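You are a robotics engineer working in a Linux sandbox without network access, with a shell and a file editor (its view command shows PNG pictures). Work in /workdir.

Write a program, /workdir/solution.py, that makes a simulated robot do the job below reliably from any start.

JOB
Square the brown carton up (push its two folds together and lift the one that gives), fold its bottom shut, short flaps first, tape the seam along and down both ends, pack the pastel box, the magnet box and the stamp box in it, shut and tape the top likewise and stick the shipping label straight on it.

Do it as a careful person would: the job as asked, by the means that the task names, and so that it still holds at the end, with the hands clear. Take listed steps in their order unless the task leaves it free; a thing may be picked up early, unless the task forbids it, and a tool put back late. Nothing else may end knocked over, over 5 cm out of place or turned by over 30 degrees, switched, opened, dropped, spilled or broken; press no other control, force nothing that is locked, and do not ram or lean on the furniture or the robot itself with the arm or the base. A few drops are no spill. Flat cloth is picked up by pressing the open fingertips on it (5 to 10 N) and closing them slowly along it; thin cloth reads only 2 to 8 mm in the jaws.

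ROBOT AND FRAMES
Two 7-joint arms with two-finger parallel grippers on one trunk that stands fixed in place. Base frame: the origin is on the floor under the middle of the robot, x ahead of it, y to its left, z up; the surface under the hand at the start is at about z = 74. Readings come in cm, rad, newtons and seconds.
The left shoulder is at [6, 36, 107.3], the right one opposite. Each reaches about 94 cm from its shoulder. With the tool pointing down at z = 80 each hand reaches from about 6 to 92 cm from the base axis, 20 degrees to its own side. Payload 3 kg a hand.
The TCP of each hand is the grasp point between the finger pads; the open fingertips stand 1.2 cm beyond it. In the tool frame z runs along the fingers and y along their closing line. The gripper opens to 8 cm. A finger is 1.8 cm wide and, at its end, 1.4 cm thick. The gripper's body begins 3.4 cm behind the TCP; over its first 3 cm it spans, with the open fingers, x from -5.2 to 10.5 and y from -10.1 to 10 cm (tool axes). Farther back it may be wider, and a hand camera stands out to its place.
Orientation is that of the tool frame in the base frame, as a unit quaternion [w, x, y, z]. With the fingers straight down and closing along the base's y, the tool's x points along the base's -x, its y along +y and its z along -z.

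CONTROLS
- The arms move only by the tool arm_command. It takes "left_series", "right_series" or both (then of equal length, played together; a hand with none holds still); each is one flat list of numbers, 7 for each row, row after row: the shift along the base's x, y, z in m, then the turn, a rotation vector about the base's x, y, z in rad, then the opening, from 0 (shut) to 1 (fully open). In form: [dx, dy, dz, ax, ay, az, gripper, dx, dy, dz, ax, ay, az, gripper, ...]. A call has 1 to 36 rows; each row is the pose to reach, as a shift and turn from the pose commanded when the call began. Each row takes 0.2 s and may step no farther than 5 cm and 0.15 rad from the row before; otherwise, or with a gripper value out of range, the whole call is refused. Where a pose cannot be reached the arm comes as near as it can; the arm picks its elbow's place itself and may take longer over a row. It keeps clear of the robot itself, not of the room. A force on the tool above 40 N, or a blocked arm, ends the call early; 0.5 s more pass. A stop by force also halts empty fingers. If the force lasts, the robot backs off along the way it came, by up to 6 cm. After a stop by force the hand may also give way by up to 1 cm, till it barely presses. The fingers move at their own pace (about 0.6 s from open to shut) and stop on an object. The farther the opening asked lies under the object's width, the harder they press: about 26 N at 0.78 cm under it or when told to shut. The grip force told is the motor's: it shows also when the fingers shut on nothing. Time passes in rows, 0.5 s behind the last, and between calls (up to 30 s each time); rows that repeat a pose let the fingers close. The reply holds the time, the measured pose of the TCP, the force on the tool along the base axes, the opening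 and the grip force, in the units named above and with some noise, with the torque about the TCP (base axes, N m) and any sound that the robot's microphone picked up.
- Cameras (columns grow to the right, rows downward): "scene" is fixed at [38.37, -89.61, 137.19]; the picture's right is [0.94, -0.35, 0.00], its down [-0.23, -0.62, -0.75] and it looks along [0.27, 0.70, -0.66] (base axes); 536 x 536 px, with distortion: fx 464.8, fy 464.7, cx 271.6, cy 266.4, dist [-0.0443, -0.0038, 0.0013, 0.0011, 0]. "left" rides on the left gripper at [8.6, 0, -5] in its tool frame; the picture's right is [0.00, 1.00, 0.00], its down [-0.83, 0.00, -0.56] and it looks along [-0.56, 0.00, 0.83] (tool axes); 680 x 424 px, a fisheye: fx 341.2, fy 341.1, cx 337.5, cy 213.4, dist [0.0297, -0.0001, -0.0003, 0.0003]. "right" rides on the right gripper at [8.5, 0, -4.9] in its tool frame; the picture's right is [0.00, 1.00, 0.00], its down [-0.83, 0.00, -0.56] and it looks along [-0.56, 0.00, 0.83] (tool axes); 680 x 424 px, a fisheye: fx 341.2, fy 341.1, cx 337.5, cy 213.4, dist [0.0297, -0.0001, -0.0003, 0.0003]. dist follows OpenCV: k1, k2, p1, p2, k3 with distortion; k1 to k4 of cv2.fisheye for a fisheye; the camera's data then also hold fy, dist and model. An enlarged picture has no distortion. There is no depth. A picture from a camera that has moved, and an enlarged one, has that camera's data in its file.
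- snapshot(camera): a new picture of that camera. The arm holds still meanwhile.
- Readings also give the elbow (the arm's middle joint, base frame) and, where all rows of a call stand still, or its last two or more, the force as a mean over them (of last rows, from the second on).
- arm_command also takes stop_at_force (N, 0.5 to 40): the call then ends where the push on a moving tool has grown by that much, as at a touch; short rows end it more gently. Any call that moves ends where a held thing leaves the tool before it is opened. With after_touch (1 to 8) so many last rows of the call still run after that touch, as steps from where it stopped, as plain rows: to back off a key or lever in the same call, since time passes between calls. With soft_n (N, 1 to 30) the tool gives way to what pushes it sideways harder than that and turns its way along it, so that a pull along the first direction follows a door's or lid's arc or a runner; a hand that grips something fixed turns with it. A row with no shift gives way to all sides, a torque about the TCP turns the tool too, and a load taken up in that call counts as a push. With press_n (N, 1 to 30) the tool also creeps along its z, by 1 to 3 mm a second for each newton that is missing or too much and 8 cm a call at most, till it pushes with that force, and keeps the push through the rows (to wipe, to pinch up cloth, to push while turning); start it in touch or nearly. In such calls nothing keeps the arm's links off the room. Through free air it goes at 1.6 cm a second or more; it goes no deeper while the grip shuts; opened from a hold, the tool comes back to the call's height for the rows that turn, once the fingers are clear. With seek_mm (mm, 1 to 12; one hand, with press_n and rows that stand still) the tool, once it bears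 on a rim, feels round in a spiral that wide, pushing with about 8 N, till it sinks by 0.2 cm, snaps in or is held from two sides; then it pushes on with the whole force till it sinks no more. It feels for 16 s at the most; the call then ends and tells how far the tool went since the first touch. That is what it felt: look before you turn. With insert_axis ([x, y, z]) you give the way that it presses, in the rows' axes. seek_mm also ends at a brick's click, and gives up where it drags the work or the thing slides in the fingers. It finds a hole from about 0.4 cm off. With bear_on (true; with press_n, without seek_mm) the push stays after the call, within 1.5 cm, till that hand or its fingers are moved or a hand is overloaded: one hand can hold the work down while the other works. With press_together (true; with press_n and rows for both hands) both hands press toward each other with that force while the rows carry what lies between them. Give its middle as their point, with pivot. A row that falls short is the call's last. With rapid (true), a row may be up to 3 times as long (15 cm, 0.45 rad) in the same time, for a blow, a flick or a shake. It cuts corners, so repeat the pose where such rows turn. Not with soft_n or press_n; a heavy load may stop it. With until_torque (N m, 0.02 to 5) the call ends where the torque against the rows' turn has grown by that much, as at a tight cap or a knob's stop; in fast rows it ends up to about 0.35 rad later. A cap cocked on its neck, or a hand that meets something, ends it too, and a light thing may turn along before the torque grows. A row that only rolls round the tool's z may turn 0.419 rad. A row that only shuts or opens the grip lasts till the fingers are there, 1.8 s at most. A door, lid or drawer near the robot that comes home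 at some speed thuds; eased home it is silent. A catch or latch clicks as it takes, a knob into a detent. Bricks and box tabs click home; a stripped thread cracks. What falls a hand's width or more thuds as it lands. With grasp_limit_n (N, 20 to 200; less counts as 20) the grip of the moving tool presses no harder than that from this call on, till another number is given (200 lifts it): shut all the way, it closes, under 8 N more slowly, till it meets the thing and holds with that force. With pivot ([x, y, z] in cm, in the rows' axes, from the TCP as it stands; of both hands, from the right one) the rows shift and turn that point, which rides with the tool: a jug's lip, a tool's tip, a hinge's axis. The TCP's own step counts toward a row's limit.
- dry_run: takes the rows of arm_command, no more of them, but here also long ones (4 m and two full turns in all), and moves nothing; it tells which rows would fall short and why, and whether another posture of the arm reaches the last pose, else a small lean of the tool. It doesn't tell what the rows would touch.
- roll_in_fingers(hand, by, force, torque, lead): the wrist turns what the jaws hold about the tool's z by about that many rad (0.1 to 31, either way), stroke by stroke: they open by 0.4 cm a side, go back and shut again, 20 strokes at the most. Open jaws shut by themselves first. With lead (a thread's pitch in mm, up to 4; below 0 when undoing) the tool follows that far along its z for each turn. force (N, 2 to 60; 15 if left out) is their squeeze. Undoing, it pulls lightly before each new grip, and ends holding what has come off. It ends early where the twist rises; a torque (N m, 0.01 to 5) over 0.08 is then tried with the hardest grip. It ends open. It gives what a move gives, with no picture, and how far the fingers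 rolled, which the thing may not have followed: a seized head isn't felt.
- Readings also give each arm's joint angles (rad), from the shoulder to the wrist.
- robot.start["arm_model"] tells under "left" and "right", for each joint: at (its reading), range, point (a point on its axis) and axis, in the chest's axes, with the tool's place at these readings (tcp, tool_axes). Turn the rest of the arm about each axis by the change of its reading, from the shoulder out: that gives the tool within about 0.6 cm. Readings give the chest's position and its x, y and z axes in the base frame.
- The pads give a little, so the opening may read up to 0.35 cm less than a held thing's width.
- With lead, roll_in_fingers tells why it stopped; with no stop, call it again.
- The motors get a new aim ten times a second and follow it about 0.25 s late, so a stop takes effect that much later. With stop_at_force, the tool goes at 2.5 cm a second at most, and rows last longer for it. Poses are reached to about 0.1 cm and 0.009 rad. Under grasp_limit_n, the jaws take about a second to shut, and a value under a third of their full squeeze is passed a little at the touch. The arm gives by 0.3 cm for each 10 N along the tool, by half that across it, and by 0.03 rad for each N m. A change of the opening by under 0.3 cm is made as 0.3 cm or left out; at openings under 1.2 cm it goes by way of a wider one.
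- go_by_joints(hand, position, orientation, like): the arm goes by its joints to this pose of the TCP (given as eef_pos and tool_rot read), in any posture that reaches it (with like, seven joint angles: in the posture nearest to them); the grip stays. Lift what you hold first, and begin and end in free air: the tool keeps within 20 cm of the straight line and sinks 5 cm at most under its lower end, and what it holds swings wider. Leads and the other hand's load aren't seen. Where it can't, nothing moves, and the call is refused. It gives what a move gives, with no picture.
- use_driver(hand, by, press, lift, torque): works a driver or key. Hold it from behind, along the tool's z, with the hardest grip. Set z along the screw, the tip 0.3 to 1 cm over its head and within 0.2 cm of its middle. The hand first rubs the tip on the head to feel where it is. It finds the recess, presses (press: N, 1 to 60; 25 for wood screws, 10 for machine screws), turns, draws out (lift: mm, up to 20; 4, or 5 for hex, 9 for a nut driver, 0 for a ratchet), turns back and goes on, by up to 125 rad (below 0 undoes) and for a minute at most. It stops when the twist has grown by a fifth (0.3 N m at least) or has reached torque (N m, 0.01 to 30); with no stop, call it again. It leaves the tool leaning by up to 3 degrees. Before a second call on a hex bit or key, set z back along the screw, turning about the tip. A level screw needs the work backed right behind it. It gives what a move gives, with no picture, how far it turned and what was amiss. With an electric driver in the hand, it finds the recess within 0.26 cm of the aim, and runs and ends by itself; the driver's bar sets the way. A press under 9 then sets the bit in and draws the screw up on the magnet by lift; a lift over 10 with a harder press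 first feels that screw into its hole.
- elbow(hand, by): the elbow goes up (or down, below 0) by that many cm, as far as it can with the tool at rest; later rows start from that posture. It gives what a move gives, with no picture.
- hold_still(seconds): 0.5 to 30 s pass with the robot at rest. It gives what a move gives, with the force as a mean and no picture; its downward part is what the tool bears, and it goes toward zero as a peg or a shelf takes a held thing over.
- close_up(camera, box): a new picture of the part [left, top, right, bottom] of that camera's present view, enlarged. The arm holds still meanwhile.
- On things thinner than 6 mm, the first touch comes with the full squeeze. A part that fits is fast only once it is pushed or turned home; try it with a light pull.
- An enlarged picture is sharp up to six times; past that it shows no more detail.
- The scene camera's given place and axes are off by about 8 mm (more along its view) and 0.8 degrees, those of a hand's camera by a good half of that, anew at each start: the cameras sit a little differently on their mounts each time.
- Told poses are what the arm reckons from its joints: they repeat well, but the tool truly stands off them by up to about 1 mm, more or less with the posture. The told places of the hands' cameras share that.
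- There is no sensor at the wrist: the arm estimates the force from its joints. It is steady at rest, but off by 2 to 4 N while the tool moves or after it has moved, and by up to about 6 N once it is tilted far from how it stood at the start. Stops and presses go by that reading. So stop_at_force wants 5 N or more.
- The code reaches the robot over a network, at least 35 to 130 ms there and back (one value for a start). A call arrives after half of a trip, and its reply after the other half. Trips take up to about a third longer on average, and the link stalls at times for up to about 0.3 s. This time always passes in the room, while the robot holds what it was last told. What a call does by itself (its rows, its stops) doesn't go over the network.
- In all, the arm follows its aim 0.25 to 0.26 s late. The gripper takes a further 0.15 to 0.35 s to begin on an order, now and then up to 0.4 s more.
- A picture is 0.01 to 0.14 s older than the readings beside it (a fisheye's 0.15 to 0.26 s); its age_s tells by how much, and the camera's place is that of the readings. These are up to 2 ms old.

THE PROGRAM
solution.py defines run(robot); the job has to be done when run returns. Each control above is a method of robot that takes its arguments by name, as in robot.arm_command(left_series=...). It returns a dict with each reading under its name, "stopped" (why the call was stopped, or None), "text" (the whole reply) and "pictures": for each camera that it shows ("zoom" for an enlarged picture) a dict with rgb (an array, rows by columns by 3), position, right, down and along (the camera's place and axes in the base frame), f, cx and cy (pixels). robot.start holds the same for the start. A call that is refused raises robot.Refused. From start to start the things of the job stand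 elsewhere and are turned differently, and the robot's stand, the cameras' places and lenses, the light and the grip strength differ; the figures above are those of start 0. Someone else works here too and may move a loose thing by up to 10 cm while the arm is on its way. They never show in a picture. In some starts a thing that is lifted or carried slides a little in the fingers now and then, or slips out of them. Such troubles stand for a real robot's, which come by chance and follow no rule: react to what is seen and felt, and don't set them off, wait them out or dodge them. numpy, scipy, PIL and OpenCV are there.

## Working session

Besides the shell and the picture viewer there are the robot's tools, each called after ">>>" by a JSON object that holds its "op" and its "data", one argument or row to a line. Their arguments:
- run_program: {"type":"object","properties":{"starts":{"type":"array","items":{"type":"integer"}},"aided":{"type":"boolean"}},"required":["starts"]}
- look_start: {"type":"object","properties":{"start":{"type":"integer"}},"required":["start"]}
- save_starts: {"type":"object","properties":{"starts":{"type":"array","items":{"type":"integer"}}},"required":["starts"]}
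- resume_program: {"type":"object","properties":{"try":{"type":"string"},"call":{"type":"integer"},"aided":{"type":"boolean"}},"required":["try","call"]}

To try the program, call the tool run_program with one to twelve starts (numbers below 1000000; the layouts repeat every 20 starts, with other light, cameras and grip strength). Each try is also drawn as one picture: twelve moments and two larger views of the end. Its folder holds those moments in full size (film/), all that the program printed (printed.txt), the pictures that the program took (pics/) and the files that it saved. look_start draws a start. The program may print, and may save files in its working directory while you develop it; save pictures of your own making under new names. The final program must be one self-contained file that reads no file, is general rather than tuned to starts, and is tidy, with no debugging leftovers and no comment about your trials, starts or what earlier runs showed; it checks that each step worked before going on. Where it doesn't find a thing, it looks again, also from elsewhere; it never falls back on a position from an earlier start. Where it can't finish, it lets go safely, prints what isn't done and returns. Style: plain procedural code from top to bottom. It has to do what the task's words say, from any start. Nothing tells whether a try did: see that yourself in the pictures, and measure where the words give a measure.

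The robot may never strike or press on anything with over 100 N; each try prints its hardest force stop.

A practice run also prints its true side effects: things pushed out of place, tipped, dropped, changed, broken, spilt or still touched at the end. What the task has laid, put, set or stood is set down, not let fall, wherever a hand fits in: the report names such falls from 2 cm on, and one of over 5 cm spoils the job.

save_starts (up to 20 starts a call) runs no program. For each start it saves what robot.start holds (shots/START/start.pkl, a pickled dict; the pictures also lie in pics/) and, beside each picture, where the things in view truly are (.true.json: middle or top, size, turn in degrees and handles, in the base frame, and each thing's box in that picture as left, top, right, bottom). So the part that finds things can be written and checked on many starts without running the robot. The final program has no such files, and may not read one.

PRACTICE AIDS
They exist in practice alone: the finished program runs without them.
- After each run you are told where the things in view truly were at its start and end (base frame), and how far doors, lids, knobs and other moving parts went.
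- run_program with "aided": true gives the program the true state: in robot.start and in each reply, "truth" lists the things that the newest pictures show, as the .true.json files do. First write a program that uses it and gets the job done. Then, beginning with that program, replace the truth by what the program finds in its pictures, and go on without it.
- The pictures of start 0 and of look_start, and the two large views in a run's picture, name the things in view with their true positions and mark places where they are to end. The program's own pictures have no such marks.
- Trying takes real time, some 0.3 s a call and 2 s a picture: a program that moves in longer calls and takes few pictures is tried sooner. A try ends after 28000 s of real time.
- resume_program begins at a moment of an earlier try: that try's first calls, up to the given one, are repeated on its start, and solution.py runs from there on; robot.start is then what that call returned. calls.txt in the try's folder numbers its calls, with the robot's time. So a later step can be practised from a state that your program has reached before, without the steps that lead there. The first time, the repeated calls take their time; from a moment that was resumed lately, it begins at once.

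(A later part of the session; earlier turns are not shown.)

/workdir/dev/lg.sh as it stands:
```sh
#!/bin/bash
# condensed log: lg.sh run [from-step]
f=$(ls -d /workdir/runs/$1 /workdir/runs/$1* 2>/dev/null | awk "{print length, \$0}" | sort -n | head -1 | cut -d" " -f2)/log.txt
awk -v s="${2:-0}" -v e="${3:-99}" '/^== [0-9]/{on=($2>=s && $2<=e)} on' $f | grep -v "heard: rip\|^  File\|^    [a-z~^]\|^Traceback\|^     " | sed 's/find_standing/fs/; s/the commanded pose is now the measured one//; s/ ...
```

>>> {"op": "run_program", "data": {
  "starts": [517,502,504,512],
  "aided": true
}}

```text
start 517: the program ran to its end; ended at 660 s after 419 calls; force stops 0; side effects: none; picture: runs/101_start517/film.png
truly, at the start (base frame, cm): brown carton middle [61.3, -25.1, 74.2], turned -91.0 degrees; pastel box middle [60.7, 10.1, 75.3], turned -90.0 degrees; brown carton inside top [56.8, -25.0, 81.8], turned -91.0 degrees; magnet box middle [57.4, -4.8, 75.6], turned 146.0 degrees; stamp box middle [67.8, -2.8, 75.8], turned -30.0 degrees; shipping label middle [69.3, 10.1, 81.5], turned -79.0 degrees; brown carton back bottom flap middle [52.2, -40.0, 75.1], turned to 0.0 degrees (shut 90.0, open 0.0); brown carton front bottom flap middle [52.4, -25.0, 74.2], turned to 0.0 degrees (shut 90.0, open 0.0); brown carton left bottom flap middle [52.8, -21.5, 74.8], turned to 0.0 degrees (shut 90.0, open 0.0); brown carton back wall middle [61.1, -40.0, 75.1], turned to 178.0 degrees (shut 90.0, open 0.0); brown carton left wall middle [61.3, -21.5, 74.8], turned to 2.0 degrees (shut 90.0, open 0.0); brown carton back top flap middle [70.0, -40.1, 75.1], turned to 0.0 degrees (shut 90.0, open 0.0); brown carton front top flap middle [70.1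, -25.1, 74.2], turned to 0.0 degrees (shut 90.0, open 0.0); brown carton left top flap middle [69.8, -21.6, 74.8], turned to 0.0 degrees (shut 90.0, open 0.0); label feeder middle [71.8, 10.6, 77.7], turned -79.0 degrees
truly, at the end (base frame, cm): brown carton middle [55.9, -20.9, 79.2], turned 60.0 degrees; pastel box middle [60.7, 10.1, 75.3], turned -90.0 degrees; magnet box middle [57.4, -4.8, 75.6], turned 146.0 degrees; stamp box middle [67.8, -2.8, 75.8], turned -30.0 degrees; shipping label middle [69.3, 10.1, 81.5], turned -79.0 degrees; brown carton left top flap middle [57.1, -34.2, 87.7], turned to 0.3 degrees (shut 90.0, open 0.0); brown carton right top flap middle [68.3, -14.8, 87.7], turned to -0.0 degrees (shut 90.0, open 0.0); brown carton front top flap middle [55.9, -21.0, 88.1], turned to 1.3 degrees (shut 90.0, open 0.0); brown carton back top flap middle [69.4, -28.1, 88.1], turned to 1.2 degrees (shut 90.0, open 0.0); brown carton left wall middle [57.1, -34.2, 79.2], turned to 87.5 degrees (shut 90.0, open 0.0); brown carton right wall middle [68.3, -14.8, 79.2], turned to 87.5 degrees (shut 90.0, open 0.0); brown carton back wall middle [69.5, -28.1, 79.2], turned to 92.5 degrees (shut 90.0, open 0.0); label feeder middle [71.8, 10.6, 77.7], turned -79.0 degrees; brown carton left bottom flap middle [58.8, -30.8, 74.7], turned to 91.6 degrees (shut 90.0, open 0.0); brown carton right bottom flap middle [66.5, -18.2, 74.7], turned to 92.8 degrees (shut 90.0, open 0.0); red tape gun middle [68.3, -65.5, 76.9], turned 9.0 degrees
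truly, parts that move: brown carton back bottom flap turns from 90 (shut) to 0 (open) degrees: 0 at the start, -1.9 to 90.5 on the way, 90.2 at the end; brown carton front bottom flap turns from 90 (shut) to 0 (open) degrees: 0 at the start, -0.2 to 90.4 on the way, 90.3 at the end; brown carton left bottom flap turns from 90 (shut) to 0 (open) degrees: 0 at the start, -0.1 to 159.6 on the way, 91.6 at the end; brown carton back wall turns from 90 (shut) to 0 (open) degrees: 178 at the start, 71.1 to 178 on the way, 92.5 at the end; brown carton left wall turns from 90 (shut) to 0 (open) degrees: 2 at the start, 2 to 108.9 on the way, 87.5 at the end; brown carton back top flap turns from 90 (shut) to 0 (open) degrees: 0 at the start, 0 to 4 on the way, 1.2 at the end; brown carton front top flap turns from 90 (shut) to 0 (open) degrees: 0 at the start, -3 to 3.5 on the way, 1.3 at the end; brown carton left top flap turns from 90 (shut) to 0 (open) degrees: 0 at the start, 0 to 0.3 on the way, 0.3 at the end
FAILED at call 419 open_top>slide_carton <run_path>.Failed: the carton could not be slid to its place raise Failed('the carton could not be slid to its place')

start 502: the program ran to its end; ended at 763 s after 461 calls; force stops 0; side effects: none; picture: runs/101_start502/film.png
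truly, at the start (base frame, cm): brown carton middle [66.5, -19.9, 74.2], turned -98.0 degrees; pastel box middle [56.4, 0.9, 75.3], turned -178.0 degrees; brown carton inside top [62.1, -19.2, 81.8], turned -98.0 degrees; magnet box middle [54.5, 11.5, 75.6], turned 116.0 degrees; stamp box middle [80.7, -0.2, 75.8], turned 51.0 degrees; shipping label middle [78.7, 15.3, 81.5], turned -106.0 degrees; brown carton back bottom flap middle [55.5, -33.4, 75.1], turned to 0.0 degrees (shut 90.0, open 0.0); brown carton right bottom flap middle [55.4, -36.9, 74.4], turned to -0.0 degrees (shut 90.0, open 0.0); label feeder middle [81.2, 14.5, 77.7], turned -106.0 degrees; brown carton back wall middle [64.3, -34.7, 75.1], turned to 178.0 degrees (shut 90.0, open 0.0); brown carton right wall middle [63.8, -38.2, 74.4], turned to 2.0 degrees (shut 90.0, open 0.0); brown carton front bottom flap middle [57.7, -18.6, 74.2], turned to 0.0 degrees (shut 90.0, open 0.0); brown carton left bottom flap middle [58.6, -15.2, 74.8], turned to 0.0 degrees (shut 90.0, open 0.0); brown carton back top flap middle [73.1, -36.0, 75.1], turned to 0.0 degrees (shut 90.0, open 0.0); brown carton left wall middle [67.0, -16.4, 74.8], turned to 2.0 degrees (shut 90.0, open 0.0); brown carton right top flap middle [72.2, -39.4, 74.4], turned to -0.0 degrees (shut 90.0, open 0.0)
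truly, at the end (base frame, cm): brown carton middle [54.3, -20.2, 79.2], turned 58.0 degrees; pastel box middle [61.2, -24.2, 75.7], turned -32.0 degrees; brown carton inside top [60.8, -24.3, 74.8], turned 58.0 degrees; magnet box middle [61.1, -24.2, 78.6], turned -32.0 degrees; stamp box middle [61.1, -24.1, 82.0], turned -31.0 degrees; shipping label middle [78.7, 15.3, 81.5], turned -106.0 degrees; brown carton left top flap middle [54.4, -34.4, 87.6], turned to -16.2 degrees (shut 90.0, open 0.0); brown carton right top flap middle [67.4, -13.7, 87.6], turned to -15.9 degrees (shut 90.0, open 0.0); brown carton front top flap middle [51.3, -18.3, 85.7], turned to -68.8 degrees (shut 90.0, open 0.0); brown carton back top flap middle [70.6, -29.8, 85.7], turned to -68.6 degrees (shut 90.0, open 0.0); brown carton left wall middle [54.9, -33.5, 79.2], turned to 87.5 degrees (shut 90.0, open 0.0); brown carton right wall middle [66.9, -14.6, 79.2], turned to 87.5 degrees (shut 90.0, open 0.0); brown carton back wall middle [67.6, -27.9, 79.2], turned to 92.5 degrees (shut 90.0, open 0.0); red tape gun middle [67.9, -55.8, 76.9], turned 10.0 degrees; brown carton left bottom flap middle [56.9, -30.2, 74.6], turned to 90.0 degrees (shut 90.0, open 0.0); brown carton right bottom flap middle [65.0, -17.9, 74.8], turned to 94.1 degrees (shut 90.0, open 0.0)
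truly, parts that move: brown carton back bottom flap turns from 90 (shut) to 0 (open) degrees: 0 at the start, -2.1 to 90.5 on the way, 90.1 at the end; brown carton right bottom flap turns from 90 (shut) to 0 (open) degrees: -0 at the start, -0.3 to 164.3 on the way, 94.1 at the end; brown carton back wall turns from 90 (shut) to 0 (open) degrees: 178 at the start, 71.5 to 178 on the way, 92.5 at the end; brown carton right wall turns from 90 (shut) to 0 (open) degrees: 2 at the start, 2 to 108.5 on the way, 87.5 at the end; brown carton front bottom flap turns from 90 (shut) to 0 (open) degrees: 0 at the start, -0.1 to 90.4 on the way, 90.2 at the end; brown carton left bottom flap turns from 90 (shut) to 0 (open) degrees: 0 at the start, -0.4 to 156.8 on the way, 90 at the end; brown carton back top flap turns from 90 (shut) to 0 (open) degrees: 0 at the start, -122.5 to 3.7 on the way, -68.6 at the end; brown carton left wall turns from 90 (shut) to 0 (open) degrees: 2 at the start, 2 to 108.5 on the way, 87.5 at the end
== end at call 461 t=763

start 504: the program ran to its end; ended at 798 s after 466 calls; force stops 0; side effects: none; picture: runs/101_start504/film.png
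truly, at the start (base frame, cm): brown carton middle [50.3, -26.0, 74.2], turned -95.0 degrees; pastel box middle [39.7, 5.7, 75.3], turned 102.0 degrees; brown carton inside top [45.9, -25.6, 81.8], turned -95.0 degrees; magnet box middle [49.2, 4.9, 75.6], turned 59.0 degrees; stamp box middle [53.9, -6.0, 75.8], turned -112.0 degrees; shipping label middle [66.7, 3.5, 81.5], turned -85.0 degrees; label feeder middle [69.2, 3.7, 77.7], turned -85.0 degrees; brown carton back wall middle [49.0, -40.9, 75.1], turned to 178.0 degrees (shut 90.0, open 0.0); brown carton back top flap middle [57.8, -41.7, 75.1], turned to 0.0 degrees (shut 90.0, open 0.0); brown carton right wall middle [48.7, -44.5, 74.4], turned to 2.0 degrees (shut 90.0, open 0.0); brown carton back bottom flap middle [40.1, -40.2, 75.1], turned to 0.0 degrees (shut 90.0, open 0.0); red tape gun middle [52.9, -60.6, 76.9], turned 10.0 degrees; brown carton right bottom flap middle [40.2, -43.7, 74.4], turned to -0.0 degrees (shut 90.0, open 0.0); brown carton left bottom flap middle [42.1, -21.8, 74.8], turned to 0.0 degrees (shut 90.0, open 0.0); brown carton left wall middle [50.6, -22.5, 74.8], turned to 2.0 degrees (shut 90.0, open 0.0); brown carton front top flap middle [59.1, -26.8, 74.2], turned to 0.0 degrees (shut 90.0, open 0.0)
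truly, at the end (base frame, cm): brown carton middle [51.9, -25.0, 79.2], turned 60.0 degrees; pastel box middle [58.9, -28.9, 75.7], turned 151.0 degrees; brown carton inside top [58.5, -28.9, 74.8], turned 60.0 degrees; magnet box middle [58.9, -29.0, 78.6], turned 151.0 degrees; stamp box middle [59.0, -29.0, 82.0], turned 151.0 degrees; shipping label middle [66.7, 3.5, 81.5], turned -85.0 degrees; brown carton left top flap middle [52.5, -39.3, 87.6], turned to -16.1 degrees (shut 90.0, open 0.0); brown carton right top flap middle [64.8, -18.1, 87.6], turned to -16.1 degrees (shut 90.0, open 0.0); brown carton front top flap middle [48.8, -23.2, 85.6], turned to -70.1 degrees (shut 90.0, open 0.0); brown carton back top flap middle [68.5, -34.1, 85.7], turned to -67.8 degrees (shut 90.0, open 0.0); brown carton left wall middle [53.0, -38.3, 79.2], turned to 87.6 degrees (shut 90.0, open 0.0); brown carton right wall middle [64.3, -19.0, 79.2], turned to 87.6 degrees (shut 90.0, open 0.0); red tape gun middle [53.2, -60.6, 76.9], turned 10.0 degrees; brown carton back wall middle [65.5, -32.3, 79.2], turned to 92.4 degrees (shut 90.0, open 0.0); label feeder middle [69.2, 3.7, 77.7], turned -85.0 degrees; brown carton left bottom flap middle [54.8, -34.9, 74.7], turned to 91.3 degrees (shut 90.0, open 0.0)
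truly, parts that move: brown carton back wall turns from 90 (shut) to 0 (open) degrees: 178 at the start, 71.1 to 178 on the way, 92.4 at the end; brown carton back top flap turns from 90 (shut) to 0 (open) degrees: 0 at the start, -121.1 to 3.7 on the way, -67.8 at the end; brown carton right wall turns from 90 (shut) to 0 (open) degrees: 2 at the start, 2 to 108.9 on the way, 87.6 at the end; brown carton back bottom flap turns from 90 (shut) to 0 (open) degrees: 0 at the start, -2 to 90.5 on the way, 90.1 at the end; brown carton right bottom flap turns from 90 (shut) to 0 (open) degrees: -0 at the start, -0.4 to 164 on the way, 94.1 at the end; brown carton left bottom flap turns from 90 (shut) to 0 (open) degrees: 0 at the start, 0 to 159.3 on the way, 91.3 at the end; brown carton left wall turns from 90 (shut) to 0 (open) degrees: 2 at the start, 2 to 108.9 on the way, 87.6 at the end; brown carton front top flap turns from 90 (shut) to 0 (open) degrees: 0 at the start, -124.8 to 3.6 on the way, -70.1 at the end
== end at call 463 t=797

start 512: the program ran to its end; ended at 706 s after 444 calls; force stops 0; side effects: none; picture: runs/101_start512/film.png
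truly, at the start (base frame, cm): brown carton middle [45.3, -21.1, 74.2], turned -91.0 degrees; pastel box middle [35.9, 8.7, 75.3], turned -77.0 degrees; brown carton inside top [40.8, -21.0, 81.8], turned -91.0 degrees; magnet box middle [46.0, -1.3, 75.6], turned 80.0 degrees; stamp box middle [59.0, -2.4, 75.8], turned 85.0 degrees; shipping label middle [51.2, 12.8, 81.5], turned -90.0 degrees; label feeder middle [53.8, 12.8, 77.7], turned -90.0 degrees; brown carton back top flap middle [53.8, -36.3, 75.1], turned to 0.0 degrees (shut 90.0, open 0.0); brown carton back wall middle [44.9, -36.1, 75.1], turned to 178.0 degrees (shut 90.0, open 0.0); brown carton right top flap middle [53.4, -39.8, 74.4], turned to -0.0 degrees (shut 90.0, open 0.0); brown carton right wall middle [44.9, -39.6, 74.4], turned to 2.0 degrees (shut 90.0, open 0.0); brown carton back bottom flap middle [36.1, -35.9, 75.1], turned to 0.0 degrees (shut 90.0, open 0.0); brown carton right bottom flap middle [36.4, -39.4, 74.4], turned to -0.0 degrees (shut 90.0, open 0.0); red tape gun middle [47.9, -60.6, 76.9], turned 10.0 degrees; brown carton front top flap middle [54.1, -21.3, 74.2], turned to 0.0 degrees (shut 90.0, open 0.0); brown carton left top flap middle [53.8, -17.8, 74.8], turned to 0.0 degrees (shut 90.0, open 0.0)
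truly, at the end (base frame, cm): brown carton middle [45.2, -21.8, 79.2], turned 48.0 degrees; pastel box middle [51.2, -27.2, 75.7], turned -42.0 degrees; brown carton inside top [50.9, -27.0, 74.8], turned 48.0 degrees; magnet box middle [51.1, -27.2, 78.6], turned -42.0 degrees; stamp box middle [51.1, -27.2, 82.0], turned -42.0 degrees; shipping label middle [51.2, 12.8, 81.5], turned -90.0 degrees; brown carton left top flap middle [42.7, -36.0, 87.6], turned to -16.1 degrees (shut 90.0, open 0.0); brown carton right top flap middle [59.1, -17.9, 87.6], turned to -15.6 degrees (shut 90.0, open 0.0); brown carton front top flap middle [42.5, -19.4, 85.6], turned to -69.5 degrees (shut 90.0, open 0.0); brown carton back top flap middle [59.3, -34.4, 85.7], turned to -68.8 degrees (shut 90.0, open 0.0); brown carton left wall middle [43.4, -35.2, 79.2], turned to 89.0 degrees (shut 90.0, open 0.0); brown carton right wall middle [58.5, -18.7, 79.2], turned to 89.0 degrees (shut 90.0, open 0.0); red tape gun middle [48.5, -60.3, 76.9], turned 10.0 degrees; brown carton back wall middle [56.7, -32.0, 79.2], turned to 91.0 degrees (shut 90.0, open 0.0); label feeder middle [53.8, 12.8, 77.7], turned -90.0 degrees; brown carton left bottom flap middle [45.9, -32.3, 74.8], turned to 93.1 degrees (shut 90.0, open 0.0)
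truly, parts that move: brown carton back top flap turns from 90 (shut) to 0 (open) degrees: 0 at the start, -123.2 to 4.5 on the way, -68.8 at the end; brown carton back wall turns from 90 (shut) to 0 (open) degrees: 178 at the start, 71 to 178 on the way, 91 at the end; brown carton right top flap turns from 90 (shut) to 0 (open) degrees: -0 at the start, -35.6 to -0 on the way, -15.6 at the end; brown carton right wall turns from 90 (shut) to 0 (open) degrees: 2 at the start, 2 to 109 on the way, 89 at the end; brown carton back bottom flap turns from 90 (shut) to 0 (open) degrees: 0 at the start, -1.9 to 90.6 on the way, 90.2 at the end; brown carton right bottom flap turns from 90 (shut) to 0 (open) degrees: -0 at the start, -1 to 161.9 on the way, 92.8 at the end; brown carton front top flap turns from 90 (shut) to 0 (open) degrees: 0 at the start, -124.3 to 3.6 on the way, -69.5 at the end; brown carton left top flap turns from 90 (shut) to 0 (open) degrees: 0 at the start, -36.4 to 0 on the way, -16.1 at the end
== end at call 444 t=706
```

```bash
cd /workdir; tail -n 40 runs/101_start517/log.txt | cut -c1-260; echo; grep -n "def slide_carton" -A75 src/f_steps.py
```

```text
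      302 roller[-14,-0,-5] sw-21 F[-10,0,3] M0.96 g25 w2.27 FL[-0,-1,21] gun[-4.9,1.5,1.2] wall[0.3,7.6]-0 heard: rip
      303 roller[-18,-0.1,12.2] sw-22 F[1,0,-3] M0.37 g25 w2.24 FL[1,-1,21] gun[-4.8,1.6,1.2] wall[0.3,7.6]-0 heard: snap
   #305 SLID red tape g [-4.8,1.7,1.2]>[-4.7,1.7,1.7] yaw 9.0 tilt 4
   #307 SLID red tape g [-4.7,1.7,1.7]>[-4.8,1.7,1.2] yaw 9.0 tilt 0
  #317 find_standing: [60.9,-24.1,17.8][90.0,85.0,87.0,82.0,90.0] fill 0.94 err [0.0,0.1,0.3] b:90,90,94,96 t:-0,1,?,-0 th88,
  #317 tape_shows: True
  #324 tape_shows: True
  #326 tape_shows: True
== 7 turn_over at call 326 t=506
  #326 best_slide: [62.0,-29.0,-10.0]
  #342 find_standing: [61.5,-28.8,-11.5][90.0,85.0,72.0,82.0,90.0] fill 0.92 err [-0.2,-0.0,-1.7] b:90,90,94,96 t:-0,1,?,-0 th88,
  #366 find_standing: [61.5,-28.9,-11.3][90.0,-1.0,1.0,2.0,0.0] fill 0.97 err [0.0,-0.1,1.4] b:?,90,?,? t:-0,0,0,-0 th88,
== 8 open_top at call 366 t=574
  #366 best_slide: [62.0,-25.0,60.0]
   #373 arm_co L[52.0,-19.1,88.9]F[-1,-2,-2]w8.0R[72.1,-30.6,88.8]F[0,0,0]w8.0 right hand OOR: row 1 (row 1: the arm is stretched; short by 0.5 cm and 0.0 rad)
   #374 arm_co L[51.9,-19.0,90.9]F[0,-1,-1]w8.0R[72.1,-30.7,90.0]F[1,1,0]w8.0 right hand OOR: row 1 (row 1: the arm is stretched; short by 0.9 cm and 0.0 rad)
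   #375 arm_co L[51.9,-19.1,92.8]F[-1,0,-3]w8.0R[72.0,-30.8,90.9]F[0,-1,1]w8.0 right hand OOR: row 1 (row 1: the arm is stretched; short by 2.0 cm and 0.0 rad)
  #384 find_standing: [62.6,-24.5,60.5][90.0,-1.0,3.0,2.0,1.0] fill 0.98 err [0.1,-0.1,0.4] b:?,?,92,93 t:1,1,0,-0 th88,
  #384 best_slide: [63.0,-25.0,60.0]
   #389 arm_co L[52.9,-19.1,92.8]F[1,0,-3]w8.0R[71.8,-30.0,93.8]F[0,0,2]w8.0 right hand OOR: row 7 (row 7: the arm is stretched; short by 1.2 cm and 0.0 rad)
   #393 arm_co L[52.3,-18.6,88.9]F[0,-1,-2]w8.0R[72.1,-30.0,88.9]F[0,0,1]w8.0 right hand OOR: row 1 (row 1: the arm is stretched; short by 0.9 cm and 0.0 rad)
   #394 arm_co L[52.3,-18.6,90.8]F[-1,-1,-2]w8.0R[72.1,-30.1,89.8]F[1,1,0]w8.0 right hand OOR: row 1 (row 1: the arm is stretched; short by 1.1 cm and 0.0 rad)
  #403 find_standing: [62.6,-24.7,60.7][90.0,0.0,2.0,-1.0,2.0] fill 0.98 err [-0.1,-0.2,0.8] b:?,?,92,93 t:1,1,0,-0 th88,
  #403 best_slide: [63.0,-25.0,60.0]
   #408 arm_co L[53.0,-19.2,92.8]F[0,0,-3]w8.0R[71.8,-30.1,93.8]F[0,0,0]w8.0 right hand OOR: row 7 (row 7: the arm is stretched; short by 1.2 cm and 0.0 rad)
   #409 arm_co L[52.9,-19.2,88.9]F[2,1,-1]w8.0R[72.0,-30.2,90.5]F[1,0,-1]w8.0 right hand OOR: row 2 (row 2: the arm is stretched; short by 1.7 cm and 0.0 rad)
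   #410 arm_co L[52.2,-18.8,88.8]F[2,0,-2]w8.0R[72.0,-30.2,90.2]F[1,0,-1]w8.0 right hand OOR: row 1 (row 1: the arm is stretched; short by 1.6 cm and 0.0 rad)
  #419 find_standing: [62.6,-24.7,60.6][90.0,0.0,2.0,-1.0,2.0] fill 0.98 err [-0.1,-0.2,0.8] b:?,?,92,93 t:1,1,0,-0 th88,
FAILED at call 419 open_top>slide_carton <run_path>.Failed: the carton could not be slid to its place raise Failed('the carton could not be slid to its place')
Traceback (most recent call last):
  File "solution.py", line 1996, in dev_run
    step()
    ~~~~^^
  File "solution.py", line 1724, in open_top
    B, flaps = slide_carton(packing_burden, 60, TOP_UP, S['flaps'], OPEN_WALLS)
               ~~~~~~~~~~~~^^^^^^^^^^^^^^^^^^^^^^^^^^^^^^^^^^^^^^^^^^^^^^^^^^^^
  File "solution.py", line 1329, in slide_carton
    raise Failed('the carton could not be slid to its place')
<run_path>.Failed: the carton could not be slid to its place


156:def slide_carton(burden_at, yaw, top, flaps, walls):
157-    """Slides the carton between both hands to where the next step is easy, and returns its frame."""
158-    B = site(*S['carton'])
159-    for _ in range(3):
160-        path = [site(*place) for place in best_slide(burden_at, S['carton'], yaw, walls)]
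161-        if approach(pair(lambda s: [wall_way(B, s, *walls, 1.8)])):
162-            move(pair(lambda s: [wall_way(B, s, *walls, -0.3)]), step=0.6)
163-            if move(pair(lambda s: [wall_way(A, s, *walls, -0.3) for A in path[1:]]), step=1.2, turn=5):
164-                B = path[-1]
165-        S['carton'] = V(*(pos('left') + pos('right'))[:2] / 2, azimuth(pos('left') - pos('right')) - 90)
166-        move(pair(lambda s: [wall_way(site(*S['carton']), s, walls[0] + up, walls[1], 2.5) for up in (0, 8)]))
167-        B, _, flaps = look_at_carton(top, flaps)
168-        if burden_at(B) < burden_at(path[-1]) + 3 and abs(wrap(S['carton'][2] - plan_of(path[-1])[2])) < 8:
169-            return B, flaps
170-    raise Failed('the carton could not be slid to its place')
171-
172-
173-# ---------------------------------------------------------------- the job
174-
175-def survey():
176-    rise(*HANDS)
177-    pictures = [p for view in ((0, 20, 50, 118), (50, 10, 50, 110), (-90, 10, 50, 108)) for p in look_around(*view)]
178-    learn_cast(pictures)
179-    calibrate(pictures)
180-    S['table'] = find_table(pictures)
181-    S['card'] = search(find_card, 'the instruction card', pictures)
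182-    S['gun'] = S['gun rest'] = search(lambda seen: find_gun(seen, False), 'the tape gun', pictures)
183-    S['label'] = search(find_label, 'the label', pictures)
184-    S['boxes'] = {name: search(lambda seen: find_box(seen, name), 'the ' + name, pictures) for name in BOXES}
185-    S['carton'] = search(find_flat, 'the flat carton', pictures)
186-
187-
188-def look_at_lying():
189-    def find(pictures):
190-        q, fill = find_lying(pictures, S['carton'])
191-        return q if fill > 0.6 else None
192-
193-    q = search(find, 'the lying carton', look_from_home())
194-    S['carton'] = q[:3]
195-    return site(*q[:3]), q[3]
196-
197-
198-def open_carton():
199-    """Draws the flat carton clear of the other things, pushes its folds together and lifts one."""
200-    drags = 0
201-    for _ in range(8):
202-        F, angle = look_at_lying()
203-        if angle > 45:
204-            S['angle'] = angle
205-            return
206-        goal = best_place(opening_burden, S['carton'], 0)
207-        if drags < 4 and opening_burden(F) > opening_burden(site(*goal)) + 1.5:
208-            drags += 1
209-            path = drag_path(S['carton'], goal, lambda B: room_burden(B, FLAT, (1,), 10))
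210-            drag(path, obstacles(), Z * 1.25, (down(90), down(-90)), 8, 10)
211-            S['carton'] = goal
212-            continue
213-        ways = fold_ways(F, angle)
214-        if approach(ways):
215-            move(part(ways, 1), step=1.0)
216-        move({h: [(aim(h)[0] + F[1] @ V(0, out, 0.5),), (aim(h)[0] + F[1] @ V(0, 2 * out, 8),)]
217-              for h, out in zip(HANDS, (0, -1.2))}, step=2)
218-    raise Failed('the flat carton did not open')
219-
220-
221-def stand_up():
222-    """Stands the opened carton on its top flaps, and opens it anew if it gets away."""
223-    for _ in range(3):
224-        F = site(*S['carton'])
225-        goal = best_place(lambda B: standing_burden(F, B), S['carton'], 80)
226-        ways = stand_up_ways(F, S['angle'], site(*goal))
227-        if approach(ways) and move(part(ways, 1, 3), step=2):
228-            grip('left', 0)
229-        stands = 0.15 < width('left') < 2 and move(part(ways, 3, -1), step=2.5, turn=6) and width('left') > 0.15
230-        if stands:
231-            go('left', ways['left'][-1], step=0.7)
```

```bash
cd /workdir; cat runs/101_start517/printed.txt | tail -n 30 | cut -c1-260; ls runs/101_start517 runs/101_start517/pics | head -80; cat dev/od.sh
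```

```text
FAILED at call 419 open_top>slide_carton <run_path>.Failed: the carton could not be slid to its place raise Failed('the carton could not be slid to its place')
runs/101_start517:
calls.txt
film
film.png
log.pkl
log.txt
pics
printed.txt
solution.py
state0.pkl
state1.pkl
state2.pkl
state3.pkl
state4.pkl
state5.pkl
state6.pkl
state7.pkl
state8.pkl
states.pkl

runs/101_start517/pics:
000_left.json
000_left.png
000_right.json
000_right.png
000_scene.json
000_scene.png
006_left.json
006_left.png
008_right.json
008_right.png
015_left.json
015_left.png
017_right.json
017_right.png
025_left.json
025_left.png
027_right.json
027_right.png
036_left.json
036_left.png
038_right.json
038_right.png
045_right.json
045_right.png
053_left.json
053_left.png
055_right.json
055_right.png
072_left.json
072_left.png
074_right.json
074_right.png
095_left.json
095_left.png
098_right.json
098_right.png
117_left.json
117_left.png
119_right.json
119_right.png
136_left.json
136_left.png
138_right.json
138_right.png
157_left.json
157_left.png
159_right.json
159_right.png
176_left.json
176_left.png
178_right.json
178_right.png
201_right.json
201_right.png
207_right.json
207_right.png
218_left.json
218_left.png
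220_right.json
#!/bin/bash
# only the odd lines
/workdir/dev/lg.sh "$@" | grep -v " fs: \|best_\|find_lying\|seam_covered: True\|shows_inside: True\|heard: snap$\|find_box.*err \[-\?0[.0-9]*,-\?0[.0-9]*,\|find_gun: red ta \[\|SLID red" | awk '/^==/{h=$0;next}{if(h){print h;h=""};print}' | cut -c1-${W:-175}
```

```bash
cd /workdir; sed -n 1,156p src/f_steps.py
```

```text
# ---------------------------------------------------------------- steps that recur

HIGH = TABLE + 35           # a height at which the hands pass over everything
CARRYING = TABLE + 25       # and one at which a box or the tape gun does
ASIDE = {'left': [(V(40, 50, HIGH), down(0), 8)], 'right': [(V(35, -58, HIGH), down(40), 8)]}
ALL_ROUND = [down(yaw) @ rot(Y, lean) for yaw in range(0, 360, 45) for lean in (-20, 0, 20)]


def part(ways, first, last=None):
    return {hand: points[first:last] for hand, points in ways.items()}


def play(ways, doing, **options):
    need(move(ways, **options), 'a hand was stopped while ' + doing)


def overhead(hand, way, height=HIGH):
    """A way point raised to a height, and drawn toward the shoulder as far as the reach demands."""
    p, R = V(*way[0][:2], max(way[0][2], height)), way[1]
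    inward = unit((SHOULDER * V(1, dict(SIDES)[hand], 1) - p) * V(1, 1, 0))
    p = min((p + inward * d for d in range(0, 13, 2)), key=lambda q: max(posture(hand, q, R)[0], 2.5))
    return (p,) + tuple(way[1:])


def rise(*hands):
    low = {h: [raised(aim(h), 4), overhead(h, aim(h))] for h in hands if aim(h)[0][2] < HIGH - 4}
    if low:
        move(low)


def hover(ways, height=HIGH):
    """Brings the hands over their first way points, high above the work and well apart; tells whether they got there."""
    rise(*ways)
    first = {hand: points[0] for hand, points in ways.items()}
    across = (first['left'][0] - first['right'][0]) * V(1, 1, 0) if len(first) == 2 else Y * 99
    apart = unit(across) * max(0, 17 - np.linalg.norm(across) / 2)
    goal = {h: overhead(h, (first[h][0] + s * apart, *first[h][1:]), height) for h, s in SIDES if h in first}
    order = sorted(goal, key=lambda h: -np.linalg.norm(goal[h][0] - pos(HANDS[h == 'left'])))
    for last_try in (False, False, True):
        for hand, s in SIDES:
            if last_try and aim(hand)[0][2] > HIGH - 4:
                fly(hand, (V(40, s * 45, HIGH), down(0)))
        if all([fly(hand, goal[hand], first[hand], last_try) for hand in order]):
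            return True
    return False


def approach(ways):
    """Brings the hands to their first way points from above; tells whether they got there untouched.

    Arms that are in each other's way up there come down one after the other.
    """
    over = hover(ways)
    if over:
        move({h: [overhead(h, points[0]), raised(points[0], 4)] for h, points in ways.items()})
    if len(ways) == 2 and (not over or 'other arm' in S['read']['text']):
        hover({'right': ASIDE['right']})
        return all([approach({hand: ways[hand]}) for hand in HANDS])
    return over and move(part(ways, 0, 1), stop_at_force=12)


def carry(hand, p, R, height=CARRYING):
    """Takes what a hand holds over the work to above a pose, turning it the way round that the wrist allows."""
    start, held = aim(hand)
    q = posture(hand, *overhead(hand, (p, R), height))[1]
    roll = 0 if q is None else dict(SIDES)[hand] * np.degrees(q[6] - S['read'][hand + '_joint angles'][6])
    turn = roll + wrap(azimuth(R[:, 1]) - azimuth(held[:, 1]) - roll)
    steps = np.linspace(0, 1, 1 + int(max(abs(turn) / 20, np.linalg.norm((p - start)[:2]) / 6)))
    path = [(start + (p - start) * t * V(1, 1, 0), rot(Z, turn * t) @ held) for t in steps] + [(p, R)]
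    if go(hand, overhead(hand, path[0], TABLE + 13), *[overhead(hand, way, height) for way in path], step=3, turn=7):
        return True
    if width(hand) < 1.5:
        return False
    rise(hand)
    return fly(hand, overhead(hand, (p, R)), (p, R)) and go(hand, overhead(hand, (p, R), height), step=3)


def look_from_home():
    """Pictures of the carton from both sides. A box that has left its place is booked where they show it."""
    hover(home_ways(*S['carton'][:2]))
    pictures = [snap(hand) for hand in HANDS]
    for name, box in S['boxes'].items():
        if any(table_shows(p, *box) for p in pictures):
            S['boxes'][name] = find_box(pictures, name) or box
    return pictures


def look_around(yaw, tilt, x, z):
    """A picture from each hand, over its own half of the table."""
    hover(pair(lambda s: [(V(x, s * 24 - 18, z), rot(Z, s * yaw) @ rot(Y, tilt) @ down(0), 8)]), z)
    return [snap(hand) for hand in HANDS]


def search(find, what, pictures=()):
    """Looks for a thing, from one further place after another until it is found."""
    found = find(pictures) if pictures else None
    for view in ((0, 20, 50, 118), (0, 25, 60, 114), (0, 10, 42, 114), (40, 15, 52, 114)):
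        if found is None:
            pictures = list(pictures[-2:]) + look_around(*view)
            found = find(pictures)
    need(found is not None, what + ' was not found')
    return found


def look_at_carton(top, flaps, angle=None):
    """Books where the standing carton is; returns its frame, the angle of its walls and its flaps."""
    def find(pictures):
        q, fill = find_standing(pictures, S['carton'], top, flaps, angle)
        return q if fill > 0.45 else None

    S['pictures'] = look_from_home()
    q = search(find, 'the standing carton', S['pictures'])
    S['carton'] = q[:3]
    return site(*q[:3]), q[3], q[4:]


def press_to(hand, newtons):
    for _ in range(4):
        missing = newtons - force(hand)[2]
        if missing > 3:
            shift(hand, -Z * min(0.4, missing * 0.025))


def drag_path(start, goal, burden_at):
    """A curve between two places on the table that keeps a thing clear of the others."""
    def path(bow):
        return [start + (goal - start) * t + V(*bow, 0) * 4 * t * (1 - t) for t in np.linspace(0, 1, 9)]
    return path(climb(lambda bow: -sum(burden_at(site(*q)) for q in path(bow)) - 0.05 * bow @ bow, (0, 0), V(3, 3), 3)[0])


def drag(path, blocks, spot, grips, opening, newtons, hands=HANDS):
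    """Presses the fingertips on a thing and takes it along a path, side by side if there is room.

    The spot, and the rotations of the grips to choose from, are in the thing's frame.
    """
    def way(place, up):
        return tips_at(site(*place), spot + Z * up, R, opening)

    choices, course = [], (path[-1] - path[0])[:2]
    for hand in hands:
        for R in grips:
            in_file = (way(path[4], 0)[1][:2, 1] @ course) ** 2 / (course @ course + 0.1)
            choices.append((burden({hand: [way(place, 0) for place in path[::4]]}, blocks, 1.2) + 2 * in_file, hand, R))
    _, hand, R = min(choices, key=lambda choice: choice[0])
    hover({other: ASIDE[other] for other in hands if other != hand})
    if approach({hand: [way(path[0], 0.8)]}):
        go(hand, way(path[0], -0.1), step=0.3)
        press_to(hand, newtons + 1)
        up = to_base(aim(hand), Z * TIP)[2] - TABLE - spot[2]
        go(hand, *[way(place, up) for place in path[1:]], step=1.2, turn=4)
    shift(hand, Z * 6)


def slide_carton(burden_at, yaw, top, flaps, walls):
```

```bash
cd /workdir; grep -n "def wall_way" -A14 src/*.py; grep -n "def best_slide" -A45 src/*.py; grep -n "def packing_burden" -A30 src/*.py; grep -n "^def move" -A50 src/a_base.py; grep -n "^def approach" -A40 src/*.py
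```

```text
src/e_ways.py:139:def wall_way(B, s, height, lean, gap):
src/e_ways.py-140-    """The fingers' narrow sides against a long wall."""
src/e_ways.py-141-    R = sideways(s, lean)
src/e_ways.py-142-    return tips_at(B, V(0, s * (HALF[1] + gap + FINGER * cos(lean)), height), R, 8)
src/e_ways.py-143-
src/e_ways.py-144-
src/e_ways.py-145-def tumble_way(B, s, spot, turned, gap, lift=0.0, slant=13):
src/e_ways.py-146-    """The fingers' ends against a long wall, at a spot (x, z) of the carton that is being turned over."""
src/e_ways.py-147-    T, slant = rot(Y, turned), slant * cos(turned)
src/e_ways.py-148-    middle = HALF[0] * abs(sin(turned)) + 8.94 * abs(cos(turned)) + lift
src/e_ways.py-149-    point = T @ V(spot[0], s * (HALF[1] + gap + 0.75 * abs(sin(slant))), spot[1] - 8.94) + Z * middle
src/e_ways.py-150-    return tips_at(B, point, T @ sideways(s, 90 - slant), 8)
src/e_ways.py-151-
src/e_ways.py-152-
src/e_ways.py-153-def tumble_ways(B, turned):
src/e_ways.py:310:def best_slide(burden_at, start, yaw, walls):
src/e_ways.py-311-    def ease(q):
src/e_ways.py-312-        path = [site(*p) for p in slide_path(start, *q)]
src/e_ways.py-313-        return -(burden_at(path[-1]) + sum(walls_burden(B, *walls) for B in path[1::3]) / 2
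src/e_ways.py-314-                 + 0.004 * (q[0] ** 2 + q[1] ** 2) + straying(plan_of(path[-1]), start, yaw))
src/e_ways.py-315-    return slide_path(start, *climb(ease, (0, 0, yaw), V(4, 4, 8), 3)[0])
src/e_ways.py:279:def packing_burden(B):
src/e_ways.py-280-    ways = (every(splay_long_ways(B), (0, 9)), every(splay_short_ways(B), (0, 9)), {'left': [packing_way(B, 0)]},
src/e_ways.py-281-            every(short_flap_ways(B, TOP_UP, 15), (0, 8)), every(raise_long_ways(B, SPLAYED), (0, 6)))
src/e_ways.py-282-    return (sum(burden(w, obstacles()) for w in ways) + walls_burden(B, *OPEN_WALLS) + walls_burden(B, *TOP_WALLS)
src/e_ways.py-283-            + room_burden(B, V(11, 14.5), (7, 12), 9)
src/e_ways.py-284-            + sum(crowding(V((*place[:2], TABLE + 10, 3)), carton_blocks(B), 9) for place, _ in S['boxes'].values()) / 25)
src/e_ways.py-285-
src/e_ways.py-286-
src/e_ways.py-287-def labelling_burden(B):
src/e_ways.py-288-    return (burden(every(laying_ways(B), (1, 8)), obstacles()) + walls_burden(B, *TOP_WALLS)
src/e_ways.py-289-            + burden(every(peel_ways(site(*S['label'])), (0, 1, 6)), carton_blocks(B)[:1], 3))
src/e_ways.py-290-
src/e_ways.py-291-
src/e_ways.py-292-def straying(q, start, yaw):
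src/e_ways.py-293-    """A mild wish to stay near the start, near the usual yaw and where both arms reach well."""
src/e_ways.py-294-    return (0.006 * np.hypot(*(q - start)[:2]) ** 2 + 0.004 * (q[2] - yaw) ** 2
src/e_ways.py-295-            + 0.012 * np.hypot(q[0] - 57, q[1] + 23) ** 2)
src/e_ways.py-296-
src/e_ways.py-297-
src/e_ways.py-298-def best_place(burden_at, start, yaw):
src/e_ways.py-299-    """The (x, y, yaw) near a start, and near the given yaw, where a step is least awkward."""
src/e_ways.py-300-    return climb(lambda q: -burden_at(site(*q)) - straying(q, start, yaw), V(*start[:2], yaw), V(4, 4, 8), 3)[0]
src/e_ways.py-301-
src/e_ways.py-302-
src/e_ways.py-303-def slide_path(start, first, second, yaw):
src/e_ways.py-304-    """Between two flat hands the carton can only be shifted across and turned: shift, turn, shift."""
src/e_ways.py-305-    middle = to_base(site(*start), Y * first)[:2]
src/e_ways.py-306-    path = [V(*start), *(V(*middle, a) for a in np.linspace(start[2], yaw, 7))]
src/e_ways.py-307-    return path + [V(*to_base(site(*path[-1]), Y * second)[:2], yaw)]
src/e_ways.py-308-
src/e_ways.py-309-
226:def move(ways, step=4.0, turn=8.0, **options):
227-    """Leads the hands through their way points; tells whether they got to the end."""
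228-    while all(ways.values()):
229-        rows, series = rows_through(ways, step, turn), {}
230-        for h in rows:
231-            p0, R0 = aim(h)
232-            series[h + '_series'] = [float(v) for p, R, opening in rows[h][:36]
233-                                     for v in (*(p - p0) / 100, *rotvec(R @ R0.T), np.clip(opening / 8, 0, 1))]
234-        reply = note(S['robot'].arm_command(**series, **options))
235-        short = re.search(r'out of reach.*?row (\d+)', reply['text'])
236-        played, arrived = int(short[1]) if short else 36, True
237-        for h in rows:
238-            p, R, S['opening'][h] = rows[h][:played][-1]
239-            arrived &= settle_aim(h, p, R, reply)
240-        if not arrived:
241-            return False
242-        ways = {h: rows[h][played:] for h in rows}
243-    return True
244-
245-
246-def go(hand, *points, **options):
247-    return move({hand: points}, **options)
248-
249-
250-def shift(hand, by, **options):
251-    return go(hand, (aim(hand)[0] + by,), **options)
252-
253-
254-def grip(hand, opening):
255-    go(hand, (None, None, opening))
256-
257-
258-def fly(hand, way, then=None, anyhow=True):
259-    """Goes through free air to a way point, in a posture that also suits the next one; tells whether it got there.
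260-
261-    Where the arm finds no way into that posture, it goes straight or, without anyhow, stays.
262-    """
263-    p, R = way[:2]
264-    q = posture(hand, p, R, then and posture(hand, *then[:2])[1])[1]
265-    need(q is not None, 'the %s hand cannot reach %s' % (hand, np.round(p)))
266-    if np.abs(q - S['read'][hand + '_joint angles']).max() > 0.7:
267-        try:
268-            reply = note(S['robot'].go_by_joints(hand=hand, position=p.tolist(), like=q.tolist(),
269-                                                 orientation=np.roll(Rotation.from_matrix(R).as_quat(), 1).tolist()))
270-            need(settle_aim(hand, p, R, reply), 'the %s arm met something on its way' % hand)
271-        except S['robot'].Refused:
272-            if not anyhow:
273-                return False
274-    return go(hand, way)
275-
276-
src/f_steps.py:50:def approach(ways):
src/f_steps.py-51-    """Brings the hands to their first way points from above; tells whether they got there untouched.
src/f_steps.py-52-
src/f_steps.py-53-    Arms that are in each other's way up there come down one after the other.
src/f_steps.py-54-    """
src/f_steps.py-55-    over = hover(ways)
src/f_steps.py-56-    if over:
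src/f_steps.py-57-        move({h: [overhead(h, points[0]), raised(points[0], 4)] for h, points in ways.items()})
src/f_steps.py-58-    if len(ways) == 2 and (not over or 'other arm' in S['read']['text']):
src/f_steps.py-59-        hover({'right': ASIDE['right']})
src/f_steps.py-60-        return all([approach({hand: ways[hand]}) for hand in HANDS])
src/f_steps.py-61-    return over and move(part(ways, 0, 1), stop_at_force=12)
src/f_steps.py-62-
src/f_steps.py-63-
src/f_steps.py-64-def carry(hand, p, R, height=CARRYING):
src/f_steps.py-65-    """Takes what a hand holds over the work to above a pose, turning it the way round that the wrist allows."""
src/f_steps.py-66-    start, held = aim(hand)
src/f_steps.py-67-    q = posture(hand, *overhead(hand, (p, R), height))[1]
src/f_steps.py-68-    roll = 0 if q is None else dict(SIDES)[hand] * np.degrees(q[6] - S['read'][hand + '_joint angles'][6])
src/f_steps.py-69-    turn = roll + wrap(azimuth(R[:, 1]) - azimuth(held[:, 1]) - roll)
src/f_steps.py-70-    steps = np.linspace(0, 1, 1 + int(max(abs(turn) / 20, np.linalg.norm((p - start)[:2]) / 6)))
src/f_steps.py-71-    path = [(start + (p - start) * t * V(1, 1, 0), rot(Z, turn * t) @ held) for t in steps] + [(p, R)]
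src/f_steps.py-72-    if go(hand, overhead(hand, path[0], TABLE + 13), *[overhead(hand, way, height) for way in path], step=3, turn=7):
src/f_steps.py-73-        return True
src/f_steps.py-74-    if width(hand) < 1.5:
src/f_steps.py-75-        return False
src/f_steps.py-76-    rise(hand)
src/f_steps.py-77-    return fly(hand, overhead(hand, (p, R)), (p, R)) and go(hand, overhead(hand, (p, R), height), step=3)
src/f_steps.py-78-
src/f_steps.py-79-
src/f_steps.py-80-def look_from_home():
src/f_steps.py-81-    """Pictures of the carton from both sides. A box that has left its place is booked where they show it."""
src/f_steps.py-82-    hover(home_ways(*S['carton'][:2]))
src/f_steps.py-83-    pictures = [snap(hand) for hand in HANDS]
src/f_steps.py-84-    for name, box in S['boxes'].items():
src/f_steps.py-85-        if any(table_shows(p, *box) for p in pictures):
src/f_steps.py-86-            S['boxes'][name] = find_box(pictures, name) or box
src/f_steps.py-87-    return pictures
src/f_steps.py-88-
src/f_steps.py-89-
src/f_steps.py-90-def look_around(yaw, tilt, x, z):
```

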